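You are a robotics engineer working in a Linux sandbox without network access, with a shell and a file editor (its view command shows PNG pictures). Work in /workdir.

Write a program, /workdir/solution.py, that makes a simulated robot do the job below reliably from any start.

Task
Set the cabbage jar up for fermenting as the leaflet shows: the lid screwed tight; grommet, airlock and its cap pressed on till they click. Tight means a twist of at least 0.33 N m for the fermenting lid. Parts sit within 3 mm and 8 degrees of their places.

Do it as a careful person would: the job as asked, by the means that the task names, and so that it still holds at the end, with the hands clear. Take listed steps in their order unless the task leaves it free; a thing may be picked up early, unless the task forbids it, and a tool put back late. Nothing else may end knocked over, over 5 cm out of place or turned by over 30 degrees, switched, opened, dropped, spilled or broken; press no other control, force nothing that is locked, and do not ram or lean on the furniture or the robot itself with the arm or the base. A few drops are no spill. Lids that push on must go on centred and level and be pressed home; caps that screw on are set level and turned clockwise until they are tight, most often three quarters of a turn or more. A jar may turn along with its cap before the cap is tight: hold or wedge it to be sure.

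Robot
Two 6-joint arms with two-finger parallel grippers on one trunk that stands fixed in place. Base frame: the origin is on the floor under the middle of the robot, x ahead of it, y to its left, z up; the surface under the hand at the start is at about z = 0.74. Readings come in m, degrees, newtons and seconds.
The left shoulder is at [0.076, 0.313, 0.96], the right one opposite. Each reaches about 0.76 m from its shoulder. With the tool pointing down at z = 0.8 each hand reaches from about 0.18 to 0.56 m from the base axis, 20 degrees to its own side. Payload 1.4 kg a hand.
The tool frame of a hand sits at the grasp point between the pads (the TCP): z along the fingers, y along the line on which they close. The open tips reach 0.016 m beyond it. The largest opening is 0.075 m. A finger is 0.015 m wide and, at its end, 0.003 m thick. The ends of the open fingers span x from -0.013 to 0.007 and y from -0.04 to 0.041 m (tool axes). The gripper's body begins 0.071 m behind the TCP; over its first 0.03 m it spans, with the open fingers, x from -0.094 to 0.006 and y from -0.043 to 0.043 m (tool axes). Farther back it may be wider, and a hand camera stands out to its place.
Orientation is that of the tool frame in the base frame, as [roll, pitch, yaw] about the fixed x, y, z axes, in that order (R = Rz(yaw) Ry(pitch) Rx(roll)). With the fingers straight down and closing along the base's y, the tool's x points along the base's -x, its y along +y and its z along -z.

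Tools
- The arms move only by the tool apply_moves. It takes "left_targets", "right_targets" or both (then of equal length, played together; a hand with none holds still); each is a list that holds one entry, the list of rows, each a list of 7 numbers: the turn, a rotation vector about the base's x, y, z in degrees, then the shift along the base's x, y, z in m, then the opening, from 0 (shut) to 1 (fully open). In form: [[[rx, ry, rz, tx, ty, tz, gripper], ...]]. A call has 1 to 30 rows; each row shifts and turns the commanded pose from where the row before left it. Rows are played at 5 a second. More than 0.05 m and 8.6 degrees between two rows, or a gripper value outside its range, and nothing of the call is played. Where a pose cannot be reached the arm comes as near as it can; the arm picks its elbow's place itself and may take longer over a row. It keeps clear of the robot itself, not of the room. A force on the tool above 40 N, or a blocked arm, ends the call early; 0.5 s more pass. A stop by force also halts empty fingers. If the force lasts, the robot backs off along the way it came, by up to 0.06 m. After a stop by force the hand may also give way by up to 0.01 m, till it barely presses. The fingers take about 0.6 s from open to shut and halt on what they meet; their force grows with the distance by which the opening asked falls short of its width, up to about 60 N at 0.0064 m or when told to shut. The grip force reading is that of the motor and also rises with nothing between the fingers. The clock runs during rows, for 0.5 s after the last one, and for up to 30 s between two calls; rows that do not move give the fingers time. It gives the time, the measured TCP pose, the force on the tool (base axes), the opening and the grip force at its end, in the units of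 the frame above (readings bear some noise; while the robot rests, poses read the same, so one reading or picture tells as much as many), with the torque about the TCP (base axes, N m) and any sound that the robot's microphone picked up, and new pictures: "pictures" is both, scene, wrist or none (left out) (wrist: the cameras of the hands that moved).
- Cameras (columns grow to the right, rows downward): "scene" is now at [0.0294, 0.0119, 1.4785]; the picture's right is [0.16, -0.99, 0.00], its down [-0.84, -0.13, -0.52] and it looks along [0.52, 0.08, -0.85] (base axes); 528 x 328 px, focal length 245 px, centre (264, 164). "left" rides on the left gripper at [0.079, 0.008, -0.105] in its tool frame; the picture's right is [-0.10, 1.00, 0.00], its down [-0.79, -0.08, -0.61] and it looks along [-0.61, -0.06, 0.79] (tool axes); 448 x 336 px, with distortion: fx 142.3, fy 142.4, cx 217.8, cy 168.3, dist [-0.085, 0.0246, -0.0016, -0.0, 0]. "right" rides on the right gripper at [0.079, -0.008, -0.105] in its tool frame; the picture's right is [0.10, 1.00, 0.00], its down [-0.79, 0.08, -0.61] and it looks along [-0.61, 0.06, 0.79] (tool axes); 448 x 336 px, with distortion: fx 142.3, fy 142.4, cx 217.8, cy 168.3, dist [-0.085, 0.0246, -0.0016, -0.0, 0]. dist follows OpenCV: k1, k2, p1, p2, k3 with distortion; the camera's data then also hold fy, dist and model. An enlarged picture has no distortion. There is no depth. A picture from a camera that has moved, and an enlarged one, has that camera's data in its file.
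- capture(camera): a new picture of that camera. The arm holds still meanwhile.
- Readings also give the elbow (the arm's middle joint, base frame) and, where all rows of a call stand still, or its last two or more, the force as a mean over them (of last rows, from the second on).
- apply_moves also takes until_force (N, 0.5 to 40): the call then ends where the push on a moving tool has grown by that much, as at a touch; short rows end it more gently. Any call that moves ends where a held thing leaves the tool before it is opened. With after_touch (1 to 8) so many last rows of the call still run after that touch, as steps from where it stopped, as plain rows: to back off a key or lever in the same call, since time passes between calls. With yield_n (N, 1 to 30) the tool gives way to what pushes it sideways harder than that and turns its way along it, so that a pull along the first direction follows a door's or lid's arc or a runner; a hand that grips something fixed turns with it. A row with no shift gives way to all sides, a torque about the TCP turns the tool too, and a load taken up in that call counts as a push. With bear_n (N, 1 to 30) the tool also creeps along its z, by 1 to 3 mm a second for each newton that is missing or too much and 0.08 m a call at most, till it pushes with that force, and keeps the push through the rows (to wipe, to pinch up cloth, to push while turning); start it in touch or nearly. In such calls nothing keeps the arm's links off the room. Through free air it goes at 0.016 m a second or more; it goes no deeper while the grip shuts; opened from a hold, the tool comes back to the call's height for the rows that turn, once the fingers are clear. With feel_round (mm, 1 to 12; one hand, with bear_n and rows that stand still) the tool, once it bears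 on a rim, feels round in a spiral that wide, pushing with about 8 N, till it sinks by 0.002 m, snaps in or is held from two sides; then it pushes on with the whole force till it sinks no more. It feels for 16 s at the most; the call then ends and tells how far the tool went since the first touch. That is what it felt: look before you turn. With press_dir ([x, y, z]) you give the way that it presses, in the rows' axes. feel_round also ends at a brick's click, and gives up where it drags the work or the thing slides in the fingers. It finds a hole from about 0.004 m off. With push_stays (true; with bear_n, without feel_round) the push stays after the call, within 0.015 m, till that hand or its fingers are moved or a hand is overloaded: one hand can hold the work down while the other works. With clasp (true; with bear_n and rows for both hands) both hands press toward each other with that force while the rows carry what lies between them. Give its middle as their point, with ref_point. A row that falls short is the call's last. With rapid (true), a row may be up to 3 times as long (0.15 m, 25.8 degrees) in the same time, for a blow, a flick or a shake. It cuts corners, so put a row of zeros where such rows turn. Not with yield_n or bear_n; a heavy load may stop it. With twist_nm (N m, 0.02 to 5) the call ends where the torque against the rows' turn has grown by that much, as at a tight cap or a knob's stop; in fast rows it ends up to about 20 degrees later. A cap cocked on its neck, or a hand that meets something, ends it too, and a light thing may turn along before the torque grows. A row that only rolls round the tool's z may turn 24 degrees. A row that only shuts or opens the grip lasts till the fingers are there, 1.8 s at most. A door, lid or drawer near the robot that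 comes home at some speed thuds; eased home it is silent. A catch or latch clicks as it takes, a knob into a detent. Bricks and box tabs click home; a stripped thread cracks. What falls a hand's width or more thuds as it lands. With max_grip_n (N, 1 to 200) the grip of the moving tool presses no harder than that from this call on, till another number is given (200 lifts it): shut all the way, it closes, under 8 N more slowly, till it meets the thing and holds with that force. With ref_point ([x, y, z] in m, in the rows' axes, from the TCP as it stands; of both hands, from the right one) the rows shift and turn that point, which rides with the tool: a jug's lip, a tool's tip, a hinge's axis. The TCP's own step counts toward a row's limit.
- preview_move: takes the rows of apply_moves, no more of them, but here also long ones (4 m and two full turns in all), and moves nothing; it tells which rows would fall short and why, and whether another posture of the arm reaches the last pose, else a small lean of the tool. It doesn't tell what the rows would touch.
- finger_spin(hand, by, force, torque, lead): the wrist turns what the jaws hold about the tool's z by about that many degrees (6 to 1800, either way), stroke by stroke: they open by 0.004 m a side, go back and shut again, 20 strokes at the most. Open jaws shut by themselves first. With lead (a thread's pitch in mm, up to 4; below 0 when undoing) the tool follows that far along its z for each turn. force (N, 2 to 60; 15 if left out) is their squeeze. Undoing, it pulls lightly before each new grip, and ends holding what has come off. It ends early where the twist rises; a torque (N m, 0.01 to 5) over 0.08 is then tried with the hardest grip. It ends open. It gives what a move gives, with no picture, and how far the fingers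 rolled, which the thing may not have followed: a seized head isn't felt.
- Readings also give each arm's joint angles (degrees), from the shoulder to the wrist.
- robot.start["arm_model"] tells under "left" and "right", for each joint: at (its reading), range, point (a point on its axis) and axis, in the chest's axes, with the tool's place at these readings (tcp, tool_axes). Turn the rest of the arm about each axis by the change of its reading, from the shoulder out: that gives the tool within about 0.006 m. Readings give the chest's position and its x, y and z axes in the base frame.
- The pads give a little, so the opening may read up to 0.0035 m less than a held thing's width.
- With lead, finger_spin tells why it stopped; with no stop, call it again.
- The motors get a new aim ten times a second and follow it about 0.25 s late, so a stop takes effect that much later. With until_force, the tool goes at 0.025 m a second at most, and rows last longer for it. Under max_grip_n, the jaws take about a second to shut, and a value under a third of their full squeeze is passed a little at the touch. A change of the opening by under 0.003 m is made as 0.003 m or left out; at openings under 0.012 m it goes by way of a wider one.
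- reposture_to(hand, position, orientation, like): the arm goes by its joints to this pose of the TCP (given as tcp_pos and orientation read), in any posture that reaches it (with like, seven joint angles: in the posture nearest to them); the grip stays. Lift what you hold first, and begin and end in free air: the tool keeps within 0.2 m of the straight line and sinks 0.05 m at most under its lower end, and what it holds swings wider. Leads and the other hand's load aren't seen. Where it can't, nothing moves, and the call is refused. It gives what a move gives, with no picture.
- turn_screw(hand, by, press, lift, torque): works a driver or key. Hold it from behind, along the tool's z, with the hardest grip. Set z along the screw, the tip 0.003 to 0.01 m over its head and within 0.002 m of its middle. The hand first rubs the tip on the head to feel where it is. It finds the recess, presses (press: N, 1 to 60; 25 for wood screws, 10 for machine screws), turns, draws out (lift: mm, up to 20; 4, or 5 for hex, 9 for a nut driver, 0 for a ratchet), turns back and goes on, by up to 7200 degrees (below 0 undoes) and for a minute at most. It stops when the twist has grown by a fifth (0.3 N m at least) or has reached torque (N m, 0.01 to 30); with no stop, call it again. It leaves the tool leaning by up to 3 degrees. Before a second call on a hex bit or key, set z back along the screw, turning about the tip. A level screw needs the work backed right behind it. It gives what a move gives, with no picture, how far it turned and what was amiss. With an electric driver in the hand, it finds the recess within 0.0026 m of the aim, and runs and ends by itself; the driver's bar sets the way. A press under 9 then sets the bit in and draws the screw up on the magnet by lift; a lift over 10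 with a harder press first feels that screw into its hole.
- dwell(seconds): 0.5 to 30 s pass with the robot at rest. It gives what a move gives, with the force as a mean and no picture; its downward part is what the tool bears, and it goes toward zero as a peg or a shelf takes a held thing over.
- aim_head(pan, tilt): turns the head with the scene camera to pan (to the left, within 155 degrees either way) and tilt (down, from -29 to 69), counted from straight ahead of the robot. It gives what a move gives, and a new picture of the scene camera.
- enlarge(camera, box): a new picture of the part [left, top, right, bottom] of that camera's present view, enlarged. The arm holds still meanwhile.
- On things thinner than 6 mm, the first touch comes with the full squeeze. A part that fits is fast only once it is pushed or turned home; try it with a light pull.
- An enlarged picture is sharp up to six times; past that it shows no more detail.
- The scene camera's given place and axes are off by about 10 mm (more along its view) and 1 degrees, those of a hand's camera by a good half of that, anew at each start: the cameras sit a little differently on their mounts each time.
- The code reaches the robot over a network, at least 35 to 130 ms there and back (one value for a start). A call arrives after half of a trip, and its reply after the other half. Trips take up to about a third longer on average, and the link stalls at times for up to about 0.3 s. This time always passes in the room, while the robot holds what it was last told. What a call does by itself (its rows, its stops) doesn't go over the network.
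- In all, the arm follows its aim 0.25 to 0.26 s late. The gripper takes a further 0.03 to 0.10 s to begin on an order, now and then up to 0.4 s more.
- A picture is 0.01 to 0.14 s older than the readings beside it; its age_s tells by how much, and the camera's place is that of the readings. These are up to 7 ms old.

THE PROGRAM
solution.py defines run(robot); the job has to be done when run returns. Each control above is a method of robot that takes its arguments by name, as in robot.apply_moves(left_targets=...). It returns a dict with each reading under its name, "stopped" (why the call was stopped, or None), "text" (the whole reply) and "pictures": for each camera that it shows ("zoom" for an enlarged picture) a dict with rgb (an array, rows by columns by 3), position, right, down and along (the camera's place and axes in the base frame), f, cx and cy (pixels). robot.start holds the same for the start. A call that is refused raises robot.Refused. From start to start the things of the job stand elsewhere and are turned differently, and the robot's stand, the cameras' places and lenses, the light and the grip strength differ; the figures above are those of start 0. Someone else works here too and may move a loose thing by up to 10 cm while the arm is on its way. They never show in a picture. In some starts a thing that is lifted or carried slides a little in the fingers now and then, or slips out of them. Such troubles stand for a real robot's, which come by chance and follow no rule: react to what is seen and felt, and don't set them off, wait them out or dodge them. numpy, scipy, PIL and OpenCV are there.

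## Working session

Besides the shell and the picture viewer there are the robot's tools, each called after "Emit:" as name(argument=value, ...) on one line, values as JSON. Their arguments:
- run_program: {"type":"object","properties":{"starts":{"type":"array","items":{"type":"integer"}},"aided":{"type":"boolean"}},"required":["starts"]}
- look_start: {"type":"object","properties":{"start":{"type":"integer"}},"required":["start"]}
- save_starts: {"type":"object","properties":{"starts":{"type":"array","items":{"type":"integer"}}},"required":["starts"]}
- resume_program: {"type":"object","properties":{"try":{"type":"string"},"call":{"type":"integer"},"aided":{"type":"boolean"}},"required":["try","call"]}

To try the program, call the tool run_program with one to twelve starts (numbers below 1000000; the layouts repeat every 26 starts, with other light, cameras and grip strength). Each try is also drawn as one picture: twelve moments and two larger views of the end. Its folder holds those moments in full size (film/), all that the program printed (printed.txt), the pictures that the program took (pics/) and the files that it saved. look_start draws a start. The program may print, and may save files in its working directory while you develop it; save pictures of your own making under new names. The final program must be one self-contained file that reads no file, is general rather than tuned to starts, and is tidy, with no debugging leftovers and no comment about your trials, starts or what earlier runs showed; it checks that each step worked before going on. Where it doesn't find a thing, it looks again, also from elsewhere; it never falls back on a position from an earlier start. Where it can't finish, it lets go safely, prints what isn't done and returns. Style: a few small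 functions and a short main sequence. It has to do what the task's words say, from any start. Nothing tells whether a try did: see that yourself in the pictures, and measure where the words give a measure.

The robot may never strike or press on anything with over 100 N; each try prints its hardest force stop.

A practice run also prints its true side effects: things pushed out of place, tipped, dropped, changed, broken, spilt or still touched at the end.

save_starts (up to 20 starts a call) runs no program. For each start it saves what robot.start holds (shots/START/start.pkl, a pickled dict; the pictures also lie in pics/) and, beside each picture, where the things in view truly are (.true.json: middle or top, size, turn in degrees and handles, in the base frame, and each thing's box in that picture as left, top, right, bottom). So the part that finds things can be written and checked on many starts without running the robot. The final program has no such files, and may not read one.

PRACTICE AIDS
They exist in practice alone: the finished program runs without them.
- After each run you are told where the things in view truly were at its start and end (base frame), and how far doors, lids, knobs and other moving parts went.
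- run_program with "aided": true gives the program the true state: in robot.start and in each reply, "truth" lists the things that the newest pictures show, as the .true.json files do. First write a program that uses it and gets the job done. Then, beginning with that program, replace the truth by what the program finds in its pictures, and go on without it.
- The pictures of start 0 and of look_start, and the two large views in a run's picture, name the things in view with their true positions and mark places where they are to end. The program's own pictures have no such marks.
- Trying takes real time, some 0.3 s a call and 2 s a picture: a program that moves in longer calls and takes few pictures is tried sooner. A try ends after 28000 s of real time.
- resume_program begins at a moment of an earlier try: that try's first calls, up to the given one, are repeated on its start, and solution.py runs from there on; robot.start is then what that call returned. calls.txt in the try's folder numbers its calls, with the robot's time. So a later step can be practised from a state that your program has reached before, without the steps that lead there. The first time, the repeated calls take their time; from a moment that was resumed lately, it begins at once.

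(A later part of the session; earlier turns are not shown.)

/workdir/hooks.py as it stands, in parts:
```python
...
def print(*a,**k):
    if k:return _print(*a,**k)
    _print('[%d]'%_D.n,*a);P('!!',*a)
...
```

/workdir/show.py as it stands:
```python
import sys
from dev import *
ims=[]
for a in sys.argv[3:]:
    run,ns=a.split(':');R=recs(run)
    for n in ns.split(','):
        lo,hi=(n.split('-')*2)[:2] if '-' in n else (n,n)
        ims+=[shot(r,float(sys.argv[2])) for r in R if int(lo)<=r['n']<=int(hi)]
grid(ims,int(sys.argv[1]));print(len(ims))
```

```bash
cd /workdir && grep -v -E 'see |SAVED' runs/026_start0/log.txt | awk 'NR<=150' | cut -c1-150 | sed -n '1,150p' | grep -v 'push 12' | head -120
```

```text
[22 42s] route jar left tilt 8 q [26.4 35.7 79.6 57.7 90.8 11.5] spare None 0.5s
[31 53s] grasp left jar gap 65.1
[35 61s]   push 11 f [0.4, 1.3, 7.6] t [-0.07, 0.43, -0.03] z 142.2 q5 -2 gap 64.7
[50 87s] seated jar True [-2.0 -0.5  0.0] tilt 0.0 TRUE rel [0.0 0.0] foot 0 tilt 0
[62 103s] route press disc left tilt 16 q [ 11.7  30.8 110.1  26.9  91.0  11.1] spare None 0.6s
[69 112s] grasp left press disc gap 9.0
[71 113s] sight press disc q 0.92 0.93 moved [-1.5 -0.4  0.9] 0.5 deg tilt 0.5
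[73 117s] sight press disc q 0.90 0.90 0.79 moved [ 0.2  0.1 -0.4] 0.1 deg tilt 0.5 off [ -6.6   0.4 172.2] TRUE rel [-8.0  0.0] foot 171 tilt 1
[76 119s] sight press disc q 0.88 0.88 0.85 moved [ 0.1 -0.1 -0.1] 0.2 deg tilt 0.0 off [ -0.0  -0.7 154.5] TRUE rel [-2.0  0.0] foot 153 tilt 1
[83 126s]   settle unconverged [-0.3  0.3 -0.5] [ 0.0  0.2 -0.0]
[84 126s] sight press disc q 0.89 0.89 0.85 moved [ 0.0 -0.0 -0.1] 0.2 deg tilt 0.2 off [ -0.1  -0.7 146.5] TRUE rel [-2.0  0.0] foot 145 tilt 1
[90 130s]   settle unconverged [ 0.1  0.7 -0.5] [-0.2  0.1  0.0]
[95 137s]   push 1 f [0.2, 0.6, 3.2] t [0.03, 0.03, -0.04] z 144.1 q5 0 gap 9.0
[95 137s] lowered 101.0
[102 148s] seated press disc False [ -3.3   2.8 102.2] tilt 0.9 TRUE rel [-3.0  3.0] foot 100 tilt 0
[102 148s] route press disc left tilt 16 q [ 56.3  18.4 104.3  43.3  86.8  -1.3] spare None 0.6s
[111 159s] grasp left press disc gap 8.6
[113 160s] sight press disc q 0.87 0.88 moved [-2.3  0.3  1.4] 1.1 deg tilt 0.8
[115 162s] sight press disc q 0.91 0.91 0.82 moved [-0.0 -0.0 -0.0] 0.1 deg tilt 0.5 off [ -1.0   1.4 169.9] TRUE rel [-2.0  2.0] foot 170 tilt 1
[117 163s] sight press disc q 0.89 0.89 0.80 moved [ 0.1  0.0 -0.2] 0.1 deg tilt 0.2 off [ -0.8  -0.2 155.0] TRUE rel [-1.0  1.0] foot 155 tilt 0
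[124 170s]   settle unconverged [ 0.0  0.8 -0.2] [0.1 0.3 0.1]
[125 170s] sight press disc q 0.87 0.87 0.83 moved [ 0.0 -0.0  0.0] 0.1 deg tilt 0.3 off [  0.0  -0.6 146.1] TRUE rel [-1.0  1.0] foot 146 tilt 1
[131 177s]   push 1 f [-0.8, -0.2, 2.8] t [0.04, 0.0, 0.02] z 143.8 q5 -2 gap 8.6
[131 177s] lowered 99.9
[138 188s] seated press disc False [ -1.2   4.1 101.6] tilt 0.5 TRUE rel [-1.0  3.0] foot 100 tilt 0
[138 188s] route press disc left tilt 16 q [ 55.5  19.0 103.4  44.6  82.5 -16.5] spare None 0.6s
[145 198s] grasp left press disc gap 8.6
[147 200s] sight press disc q 0.89 0.91 moved [-2.4 -0.3  1.8] 0.4 deg tilt 0.8
[149 202s] sight press disc q 0.87 0.88 0.81 moved [-0.1  0.1 -0.1] 0.1 deg tilt 0.5 off [ -1.2   2.4 169.5] TRUE rel [-2.0  3.0] foot 169 tilt 1
[151 204s] sight press disc q 0.88 0.89 0.82 moved [ 0.0 -0.1  0.0] 0.3 deg tilt 0.5 off [  0.9  -0.4 155.0] TRUE rel [0.0 0.0] foot 156 tilt 0
[158 210s]   settle unconverged [ 1.0  0.1 -0.4] [0.1 0.2 0.2]
[159 210s] sight press disc q 0.84 0.84 0.83 moved [ 0.2 -0.0 -0.3] 0.2 deg tilt 0.1 off [ -1.1   0.1 146.6] TRUE rel [-1.0  1.0] foot 146 tilt 0
[170 221s]   push 1 f [-0.4, 0.4, 3.5] t [0.09, 0.0, 0.04] z 143.8 q5 -2 gap 9.0
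[170 221s] lowered 99.4
[177 232s] seated press disc False [ -2.8   2.1 101.6] tilt 0.4 TRUE rel [-2.0  2.0] foot 100 tilt 0
[177 232s] route press disc left tilt 16 q [ 56.6  19.0 103.4  44.2  91.3  13.9] spare None 0.6s
[183 240s] grasp left press disc gap 9.0
[185 243s] sight press disc q 0.91 0.92 moved [-2.3  0.1  1.6] 0.6 deg tilt 0.5
[187 244s] sight press disc q 0.92 0.92 0.77 moved [-0.1 -0.1  0.2] 0.2 deg tilt 0.3 off [ -0.5   0.8 170.2] TRUE rel [-3.0  2.0] foot 170 tilt 0
[189 246s] sight press disc q 0.91 0.91 0.80 moved [0.0 0.1 0.0] 0.1 deg tilt 0.1 off [  0.8  -0.6 155.1] TRUE rel [-1.0  0.0] foot 156 tilt 1
[196 252s]   settle unconverged [-1.0  0.9 -0.7] [ 0.4 -0.0 -0.1]
[197 252s] sight press disc q 0.88 0.88 0.79 moved [ 0.2 -0.1 -0.4] 0.2 deg tilt 0.2 off [  0.4  -0.8 146.8] TRUE rel [-2.0  0.0] foot 147 tilt 1
[203 256s]   settle unconverged [-0.5  0.7 -0.8] [ 0.2 -0.0  0.0]
[209 264s]   push 1 f [-0.4, -0.3, 2.3] t [0.03, 0.02, 0.03] z 141.7 q5 14 gap 9.0
[209 264s] lowered 99.0
[216 275s] seated press disc False [ -2.9   3.2 101.0] tilt 1.2 TRUE rel [-3.0  2.0] foot 100 tilt 0
[216 275s] route press disc left tilt 16 q [ 55.9  18.7 104.0  43.6  86.2  -0.7] spare None 0.6s
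[224 285s] grasp left press disc gap 8.6
[226 287s] sight press disc q 0.88 0.90 moved [-2.3  0.2  1.5] 0.8 deg tilt 0.1
[228 289s] sight press disc q 0.88 0.89 0.81 moved [-0.1 -0.0  0.1] 0.4 deg tilt 0.6 off [ -1.8   2.8 169.0] TRUE rel [-3.0  4.0] foot 169 tilt 0
[230 290s] sight press disc q 0.89 0.90 0.82 moved [-0.0 -0.1  0.1] 0.3 deg tilt 0.4 off [  0.2  -0.2 155.6] TRUE rel [0.0 1.0] foot 156 tilt 0
[232 291s] sight press disc q 0.85 0.86 0.84 moved [ 0.2 -0.1 -0.3] 0.2 deg tilt 0.4 off [ -0.4   0.3 146.5] TRUE rel [-1.0  1.0] foot 147 tilt 0
[238 296s]   settle unconverged [-0.1 -0.3  0.5] [-0.3  0.1  0.1]
[246 305s]   settle unconverged [-0.4  0.9 -0.1] [-0.0  0.6 -0.0]
[247 306s]   push 1 f [-0.9, 0.6, 2.6] t [0.11, -0.01, 0.04] z 143.7 q5 -0 gap 8.6
[247 306s] lowered 99.6
[254 317s] seated press disc True [ -1.4   1.0 101.0] tilt 0.6 TRUE rel [-1.0  1.0] foot 100 tilt 0
[266 332s] route weight left tilt 16 q [ 9.2 54.1 68.9 43.6 89.7  7.9] spare None 0.3s
[275 344s] grasp left weight gap 25.0
[277 346s] sight weight q 0.59 0.59 moved [-2.2  0.0  1.1] 1.1 deg tilt 0.5
[279 350s] sight weight q 0.63 0.63 0.84 0.55 moved [ 0.4  0.4 -0.5] 1.0 deg tilt 1.3 off [  0.1   6.8 169.0] TRUE rel [0.0 5.0] foot 168 tilt 1
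[281 352s] sight weight q 0.59 0.59 0.84 0.61 moved [-0.2 -0.4  0.7] 0.8 deg tilt 0.6 off [  0.6  -1.5 152.4] TRUE rel [ 0.0 -1.0] foot 153 tilt 0
[288 358s]   settle unconverged [ 0.1 -0.9  0.1] [ 0.1 -0.2  0.2]
[289 358s] sight weight q 0.60 0.60 0.82 0.42 moved [ 0.1  0.2 -0.3] 0.4 deg tilt 0.2 off [ -0.2   1.4 143.1] TRUE rel [-1.0  1.0] foot 143 tilt 0
[295 366s]   push 1 f [-0.4, 0.3, 4.6] t [-0.02, -0.01, 0.0] z 144.3 q5 2 gap 25.0
[295 366s] lowered 104.4
[302 376s] seated weight True [ -0.8   1.5 105.7] tilt 0.3 TRUE rel [-2.0  0.0] foot 104 tilt 0
[314 390s] route sealing ring left tilt 8 q [-6.3 41.8 95.8 36.7 87.5 -3.8] spare None 0.4s
[325 400s]   settle unconverged [-0.8  0.8  0.1] [-0.3  0.5  0.2]
[326 403s] grasp left sealing ring gap 7.4
[328 404s] sight sealing ring q 0.93 0.94 moved [1.0 0.3 0.7] 0.4 deg tilt 0.7
[330 409s] sight sealing ring q 0.90 0.90 0.83 moved [ 0.3  0.2 -0.5] 0.4 deg tilt 0.6 off [ -4.9   2.0 174.3] TRUE rel [-5.0  2.0] foot 174 tilt 0
[333 412s] sight sealing ring q 0.92 0.92 0.84 moved [ 0.0  0.1 -0.1] 0.1 deg tilt 0.2 off [ -1.0  -0.2 153.2] TRUE rel [-2.0  0.0] foot 153 tilt 0
[340 418s]   settle unconverged [-0.7 -0.5  0.5] [ 0.0 -0.3 -1.4]
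[341 418s] sight sealing ring q 0.91 0.91 0.80 moved [ 0.1  0.1 -0.2] 0.2 deg tilt 0.1 off [  0.2   0.2 145.9] TRUE rel [-1.0  1.0] foot 145 tilt 0
[343 420s]   push 1 f [0.1, -0.5, 3.6] t [0.03, -0.04, 0.01] z 154.5 q5 -5 gap 7.4
[343 420s] lowered 137.1
[351 437s] seated sealing ring True [ -0.3  -0.6 136.8] tilt 0.6 TRUE rel [0.0 0.0] foot 137 tilt 0
[363 452s] route lid left tilt 8 q [-2.3 66.2 45.6 62.7 89.5  9.6] spare None 0.4s
[374 466s]   settle unconverged [ 1.3 -0.5 -0.2] [ 0.3 -0.7 -0.3]
[375 468s] grasp left lid gap 40.2
[377 470s] sight lid q 0.64 0.63 moved [3.6 0.1 3.1] 0.2 deg tilt 0.6
[379 476s] sight lid q 0.75 0.75 0.82 0.61 moved [ 0.8 -0.3  0.1] 0.5 deg tilt 1.1 off [ -5.5   0.2 176.9] TRUE rel [-6.0  1.0] foot 176 tilt 1
[383 479s] sight lid q 0.79 0.79 0.85 moved [ 0.1  0.0 -0.1] 0.1 deg tilt 0.6 off [ -0.9  -0.0 155.9] TRUE rel [-2.0  1.0] foot 155 tilt 0
[390 485s]   settle unconverged [-0.2  0.4 -0.4] [ 0.1 -0.3 -0.0]
[391 485s] sight lid q 0.78 0.78 0.84 moved [0.0 0.0 0.0] 0.1 deg tilt 0.3 off [  0.2  -0.5 148.9] TRUE rel [-1.0  0.0] foot 148 tilt 0
[397 490s]   settle unconverged [-0.7  0.3 -0.6] [ 0.1 -0.1 -0.0]
[399 493s]   push 1 f [-0.6, -2.7, 6.0] t [0.25, -0.32, 0.02] z 177.4 q5 10 gap 39.8
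[399 493s] lowered 134.5
[407 510s] seated lid True [ -0.2   0.1 134.4] tilt 0.9 TRUE rel [0.0 0.0] foot 135 tilt 0
[414 521s] grasp right lid gap 39.8
[418 528s]    >> apply_moves stopped in row 6 (right hand): the torque grew by the amount asked; the commanded pose is now the measured one
[434 550s]   settle unconverged [ 0.4  0.7 -0.2] [0.1 0.3 0.1]
[435 552s] grasp left lid gap 40.2
[437 555s]   push 28 f [-1.3, 0.5, 19.3] t [0.02, -0.22, 0.06] z 170.1 q5 14 gap 40.2
[438 557s]   push 28 f [-1.2, 1.0, 23.1] t [-0.05, -0.29, 0.09] z 169.8 q5 8 gap 40.2
[439 558s]   push 28 f [0.5, -3.0, 21.7] t [0.12, -0.12, 0.07] z 170.1 q5 2 gap 40.2
[440 560s]   push 28 f [-1.3, 1.5, 22.7] t [-0.09, -0.36, 0.05] z 169.7 q5 -4 gap 40.2
[441 561s]   push 28 f [2.9, -2.7, 20.8] t [0.09, -0.06, 0.09] z 169.8 q5 -11 gap 40.2
[442 562s]   push 28 f [-1.6, 1.4, 22.4] t [-0.27, -0.28, 0.08] z 169.5 q5 -17 gap 40.2
[443 564s]   push 28 f [0.6, -3.7, 19.4] t [0.06, -0.35, 0.08] z 169.8 q5 -24 gap 40.2
[457 586s] grasp left lid gap 40.2
[472 620s] grasp left lid gap 40.6
[477 633s]    >> apply_moves stopped in row 9 (left hand): the torque grew by the amount asked; the commanded pose is now the measured one
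[487 647s] grasp left lid gap 41.0
[489 650s]   push 28 f [-1.0, -1.1, 21.7] t [0.29, -0.25, -0.06] z 164.8 q5 14 gap 41.0
[490 652s]   push 28 f [-1.1, -1.8, 22.6] t [0.35, -0.3, 0.19] z 163.4 q5 9 gap 40.6
[491 653s]   push 28 f [0.5, -3.6, 21.6] t [0.67, -0.47, 0.35] z 163.5 q5 5 gap 40.2
[492 654s]   push 28 f [-2.9, 0.2, 18.3] t [0.05, -0.36, 0.56] z 163.2 q5 2 gap 40.2
[493 655s]   push 28 f [-2.9, 3.9, 13.0] t [-0.08, -0.55, 0.22] z 163.5 q5 -4 gap 40.2
[494 656s]   push 28 f [-1.4, 4.5, 12.2] t [-0.08, -0.42, 0.26] z 163.5 q5 -9 gap 40.2
[495 658s]   push 28 f [0.3, 3.2, 13.5] t [0.11, -0.04, 0.64] z 163.4 q5 -12 gap 40.2
[506 673s] grasp left lid gap 41.3
[509 678s]    >> apply_moves stopped in row 3 (left hand): the torque grew by the amount asked; the commanded pose is now the measured one
[520 692s] grasp left lid gap 40.2
[522 696s]   push 28 f [2.3, 0.5, 23.1] t [-0.24, 0.31, 0.05] z 164.6 q5 14 gap 40.2
[523 697s]   push 28 f [0.2, 0.1, 14.5] t [-0.18, -0.03, 0.81] z 165.1 q5 13 gap 40.2
[538 717s] route grommet right tilt 24 q [ 22.9  63.0  55.9  40.3  79.1 -18.3] spare None 0.6s
[547 727s] grasp right grommet gap 25.7
[549 729s] sight grommet q 0.82 0.82 moved [-1.3 -0.1  0.8] 0.5 deg tilt 0.3
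```

```bash
cd /workdir && grep -v -E 'SAVED' runs/026_start0/log.txt | awk -F'[][ ]' '$2>=555 && $2<=700' | grep -v -E 'see .*(grommet|lid)' | cut -c1-140; python show.py 4 0.55 026_start0:102,302,351,681-698
```

```text
[558 738s] sight grommet q 0.88 0.85 0.70 moved [-0.1  0.0  0.2] 0.0 deg tilt 0.5 off [ 0.1  0.1 39.3] TRUE rel [0.0 1.0] foot 167 tilt 0
[560 741s]   push 1 f [-1.1, 0.3, 0.1] t [-0.05, 0.02, 0.0] z 182.3 q5 3 gap 27.7
[560 741s] lowered 27.5
[567 752s] seated grommet True [-0.8 -0.2 29.1] tilt 0.3 TRUE rel [0.0 1.0] foot 155 tilt 0
[573 760s]   push 0 f [0.0, 0.2, 1.7] t [-0.04, 0.0, 0.02] z 192.4 q5 13 gap 14.4
[574 761s]   push 9 f [0.5, -2.6, 7.5] t [0.01, -0.03, -0.02] z 191.0 q5 13 gap 14.8
[575 762s]   push 18 f [0.9, 1.0, 10.9] t [-0.03, -0.01, 0.01] z 191.0 q5 13 gap 14.8
[576 763s]    >> apply_moves heard: snap
[576 763s]   push 27 f [-0.1, 0.2, 18.2] t [-0.1, -0.04, -0.02] z 189.9 q5 12 gap 14.8
[590 783s]   see right airlock body q 0.77 step 0.8 err [ 9.5 -0.3 -1.3] tilt 89.7/90
[590 783s] route airlock body right tilt 75 q [16.6 59.3 67.8 66.5 80.1 31.2] spare None 1.2s
[592 794s]   see right airlock body q 0.76 step 0.8 err [ 9.0 -0.7 -1.5] tilt 89.4/90
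[594 798s]   see right airlock body q 0.79 step 0.5 err [ 9.0 -0.9 -1.8] tilt 89.2/90
[600 808s] grasp right airlock body gap 34.3
[602 809s] sight airlock body q 0.72 0.74 moved [-0.0 -0.1 -0.4] 0.8 deg tilt 88.1
[604 816s] sight airlock body q 0.79 0.78 0.73 0.79 moved [ 0.2  0.2 -0.3] 0.8 deg tilt 3.8 off [ 2.7 -5.5 43.3] TRUE rel [ 1.0 -2.0] foot 1
[606 817s] sight airlock body q 0.69 0.68 0.74 0.81 moved [-0.6  0.1  0.8] 1.2 deg tilt 1.1 off [ 0.2 -0.3 32.5] TRUE rel [-3.0  0.0] foot 1
[613 823s]   settle unconverged [-0.3 -0.4 -5.0] [-1.0  0.3 -0.2]
[614 823s] sight airlock body q 0.68 0.70 0.71 0.76 moved [ 0.2 -0.1 -0.5] 0.1 deg tilt 1.0 off [-0.9  0.4 30.5] TRUE rel [-4.0  0.0] foot 1
[621 829s]   settle unconverged [0.2 0.0 4.3] [ 0.7 -0.0  0.1]
[623 832s]   push 1 f [1.4, 0.0, 2.5] t [-0.02, -0.04, 0.0] z 217.0 q5 20 gap 34.3
[623 832s] lowered 6.6
[631 847s]   see right airlock body q 0.86 step 1.7 err [ 7.6  1.1 -1.5] tilt 0.4/0
[631 847s] seated airlock body True [-0.2 -0.3  4.0] tilt 0.6 TRUE rel [0.0 0.0] foot 160 tilt 0
[633 848s]   see right airlock body q 0.83 step 0.3 err [ 7.0  0.3 -2.3] tilt 0.6/0
[635 850s]   see right airlock body q 0.85 step 0.2 err [ 7.0  0.2 -2.1] tilt 0.6/0
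[637 854s] grasp right airlock body gap 34.3
[639 858s]   push 0 f [1.3, 1.3, 5.7] t [-0.08, 0.03, 0.0] z 219.2 q5 -0 gap 33.9
[640 859s]   push 9 f [0.6, 2.3, 13.2] t [-0.07, 0.01, 0.0] z 218.5 q5 -0 gap 33.9
[641 861s]    >> apply_moves heard: snap
[641 861s]   push 18 f [-0.1, -0.6, 24.0] t [-0.11, 0.09, 0.0] z 216.0 q5 0 gap 33.9
[657 882s]   see left airlock float q 0.81 step 0.8 err [11.0 -2.7 -0.3] tilt 1.0/0
[657 882s] route airlock float left tilt 24 q [30.8 54.0 72.8 30.4 87.9  2.1] spare None 0.5s
[659 885s]   see left airlock float q 0.81 step 0.1 err [11.1 -2.7 -0.4] tilt 0.5/0
[661 888s]   see left airlock float q 0.83 step 0.1 err [11.3 -2.8 -0.4] tilt 0.2/0
[664 894s] grasp left airlock float gap 23.8
[666 896s] sight airlock float q 0.74 0.76 moved [-1.0  0.2  1.3] 1.2 deg tilt 1.5
[668 900s]   see left airlock body q 0.56 step 2.4 err [10.1 -0.4 -0.2] tilt 0.0/0
[668 900s] sight airlock float q 0.77 0.78 0.56 moved [-0.4 -0.6  0.4] 1.9 deg tilt 2.1 off [ -4.6  -0.9 117.9] TRUE rel [-6.0  2.0] foot 27
[671 903s]   see left airlock body q 0.57 step 0.4 err [ 9.9 -0.8 -0.2] tilt 0.1/0
[671 903s] sight airlock float q 0.82 0.82 0.57 moved [-0.2  0.2  0.5] 0.9 deg tilt 0.4 off [ 1.4  1.5 96.2] TRUE rel [0.0 4.0] foot 256 til
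[678 909s]   settle unconverged [-0.0 -1.1 -0.4] [-0.1 -0.5 -0.3]
[679 909s]   see left airlock body q 0.60 step 0.6 err [10.4 -0.7 -0.2] tilt 0.1/0
[679 909s] sight airlock float q 0.84 0.84 0.60 moved [-0.1  0.2  0.2] 0.8 deg tilt 0.8 off [-0.6  0.6 88.4] TRUE rel [-3.0  2.0] foot 249 t
[685 914s]   settle unconverged [ 0.1 -1.0 -0.5] [-0.1  0.1 -0.1]
[687 918s]   push 1 f [0.2, -0.9, 1.0] t [0.03, 0.02, 0.02] z 259.7 q5 8 gap 23.8
[687 918s] lowered 61.4
[695 937s]   see right airlock float q 0.41 step 6.9 err [ 8.9  0.0 -3.8] tilt 2.2/1
[695 937s]   see right airlock body q 0.81 step 1.9 err [ 8.8 -1.3 -0.3] tilt 0.1/0
[695 937s] seated airlock float False [-1.1  3.8 40.7] tilt 2.1 TRUE rel [-3.0  3.0] foot 201 tilt 1
[695 937s] route airlock float left tilt 24 q [ 56.6   4.2 101.8  50.7  88.0  -0.4] spare None 0.6s
[698 948s] grasp left airlock float gap 55.0
[698 948s] !! airlock float: the airlock float is not where it was
5
```

View /workdir/pics/a.png

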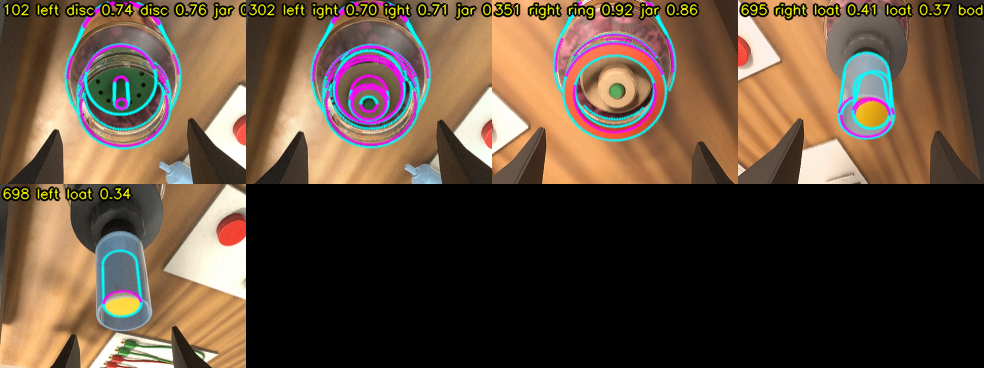

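```bash
cd /workdir && python show.py 3 0.8 026_start0:84,668,679 && cat > t15.py <<'E'
import numpy as np,sys
np.set_printoptions(precision=2,suppress=True,linewidth=200)
for run in sys.argv[1:]:
  L=[l.split() for l in open(f'runs/{run}/lags.txt')]
  for side in 'lr':
    A=np.array([[float(x) for x in l[3:]] for l in L if l[1]==side]);q0,want,got,lag=A[:,:6],A[:,6:12],A[:,12:18],A[:,18:]
    for j in range(6):
        o=[]
        for s in (-1,1):
            for lo,hi in((0.1,1),(1,200)):
                m=(got[:,j]*s>lo)&(got[:,j]*s<=hi)&(want[:,j]*s>0)&((hi>1)|(abs(want).max(1)<3))
                o.append('%5.2f±%.2f(%3d)'%(np.median(lag[m,j]),lag[m,j].std(),m.sum()) if m.sum()>1 else ' '*15)
        print(run[:3],side,j,*o)
E
python t15.py 026_start0; awk '$1>=607 && $1<=613' runs/026_start0/lags.txt | awk '{print $1,"want",$11,$12,$13,"got",$17,$18,$19,"lag",$23,$24,$25}'; awk '$1>=77 && $1<=83' runs/026_start0/lags.txt | awk '{print $1,"want",$10,$11,$12,$13,$14,"got",$16,$17,$18,$19,$20,"lag",$22,$23,$24,$25,$26}'
```

```text
3
026 l 0 -0.34±0.19( 13) -0.41±0.12( 27)  0.32±0.19(  8)  0.23±0.15( 29)
026 l 1 -1.83±0.37( 12) -1.65±0.66( 52)  1.26±0.31( 21)  1.29±0.32( 52)
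026 l 2 -1.27±0.27(  4) -1.38±0.66( 60)  0.96±0.59( 11)  0.99±0.35( 98)
026 l 3 -1.24±0.57( 27) -1.38±0.48( 98)  0.90±0.36( 30)  1.23±1.18( 62)
026 l 4 -1.08±0.19( 41) -1.23±0.41( 31)  1.19±0.30( 32)  1.19±0.34( 30)
026 l 5 -0.79±0.28( 20) -1.12±0.42( 32)  0.84±0.22( 16)  0.93±0.50( 31)
026 r 0 -0.51±0.20(  5) -0.29±0.23( 31)                  0.15±0.21( 29)
026 r 1 -2.86±0.49(  3) -1.08±0.83( 43)  0.73±0.50(  6)  1.22±0.57( 45)
026 r 2 -0.37±0.84(  2) -1.37±0.69( 39)  1.02±0.08(  3)  0.80±0.66( 45)
026 r 3 -1.67±0.93(  9) -1.62±0.91( 47)  0.98±0.72(  6)  0.87±1.28( 38)
026 r 4 -1.31±0.55( 11) -1.03±0.63( 27)  0.60±0.91(  6)  0.86±0.23( 25)
026 r 5 -0.89±0.60(  9) -0.92±0.43( 31)  0.69±0.47(  7)  0.81±0.49( 31)
607 want 0.72 0.33 -0.14 got 0.59 0.08 -1.28 lag 0.84 1.28 -1.55
608 want 0.15 0.14 1.31 got 0.30 0.48 0.13 lag 0.63 0.94 1.38
609 want -0.19 0.00 0.58 got -1.57 -0.02 0.87 lag -1.02 0.04 0.62
610 want 1.02 0.24 -0.44 got 1.86 0.18 -0.39 lag 0.68 1.13 -1.52
611 want -0.48 -0.24 0.30 got -1.47 -0.08 0.09 lag -1.10 -1.15 0.91
612 want 0.66 0.12 -0.14 got 1.46 0.05 -0.18 lag 0.81 1.02 -1.26
613 want -0.57 -0.19 0.39 got -1.61 -0.08 0.26 lag -0.92 -1.19 1.06
77 want -0.09 0.16 1.73 -1.87 -0.07 got -0.06 0.12 1.73 -1.67 0.21 lag -0.38 1.30 1.13 -1.59 -0.24
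78 want 0.00 0.00 0.00 -0.18 -0.22 got 0.02 -0.10 0.08 -0.57 -0.20 lag 0.05 -0.17 -0.00 -1.13 -1.17
79 want 0.00 0.00 0.00 0.32 0.00 got 0.02 -0.00 -0.00 0.22 0.18 lag 0.05 -0.26 0.08 1.01 -0.15
80 want 0.00 0.00 0.00 0.00 -0.14 got -0.05 0.02 -0.03 0.08 -0.28 lag 0.13 -0.28 0.10 -0.20 -1.03
81 want 0.00 0.00 0.00 0.00 0.00 got 0.06 -0.01 0.02 -0.05 0.19 lag 0.01 -0.25 0.06 -0.08 -0.07
82 want 0.00 0.00 0.00 0.00 0.00 got 0.01 0.02 -0.02 0.02 0.02 lag 0.06 -0.29 0.10 -0.14 0.10
83 want 0.00 0.00 0.00 0.00 0.00 got 0.00 0.00 0.00 0.00 0.00 lag 0.07 -0.26 0.08 -0.12 0.12
```

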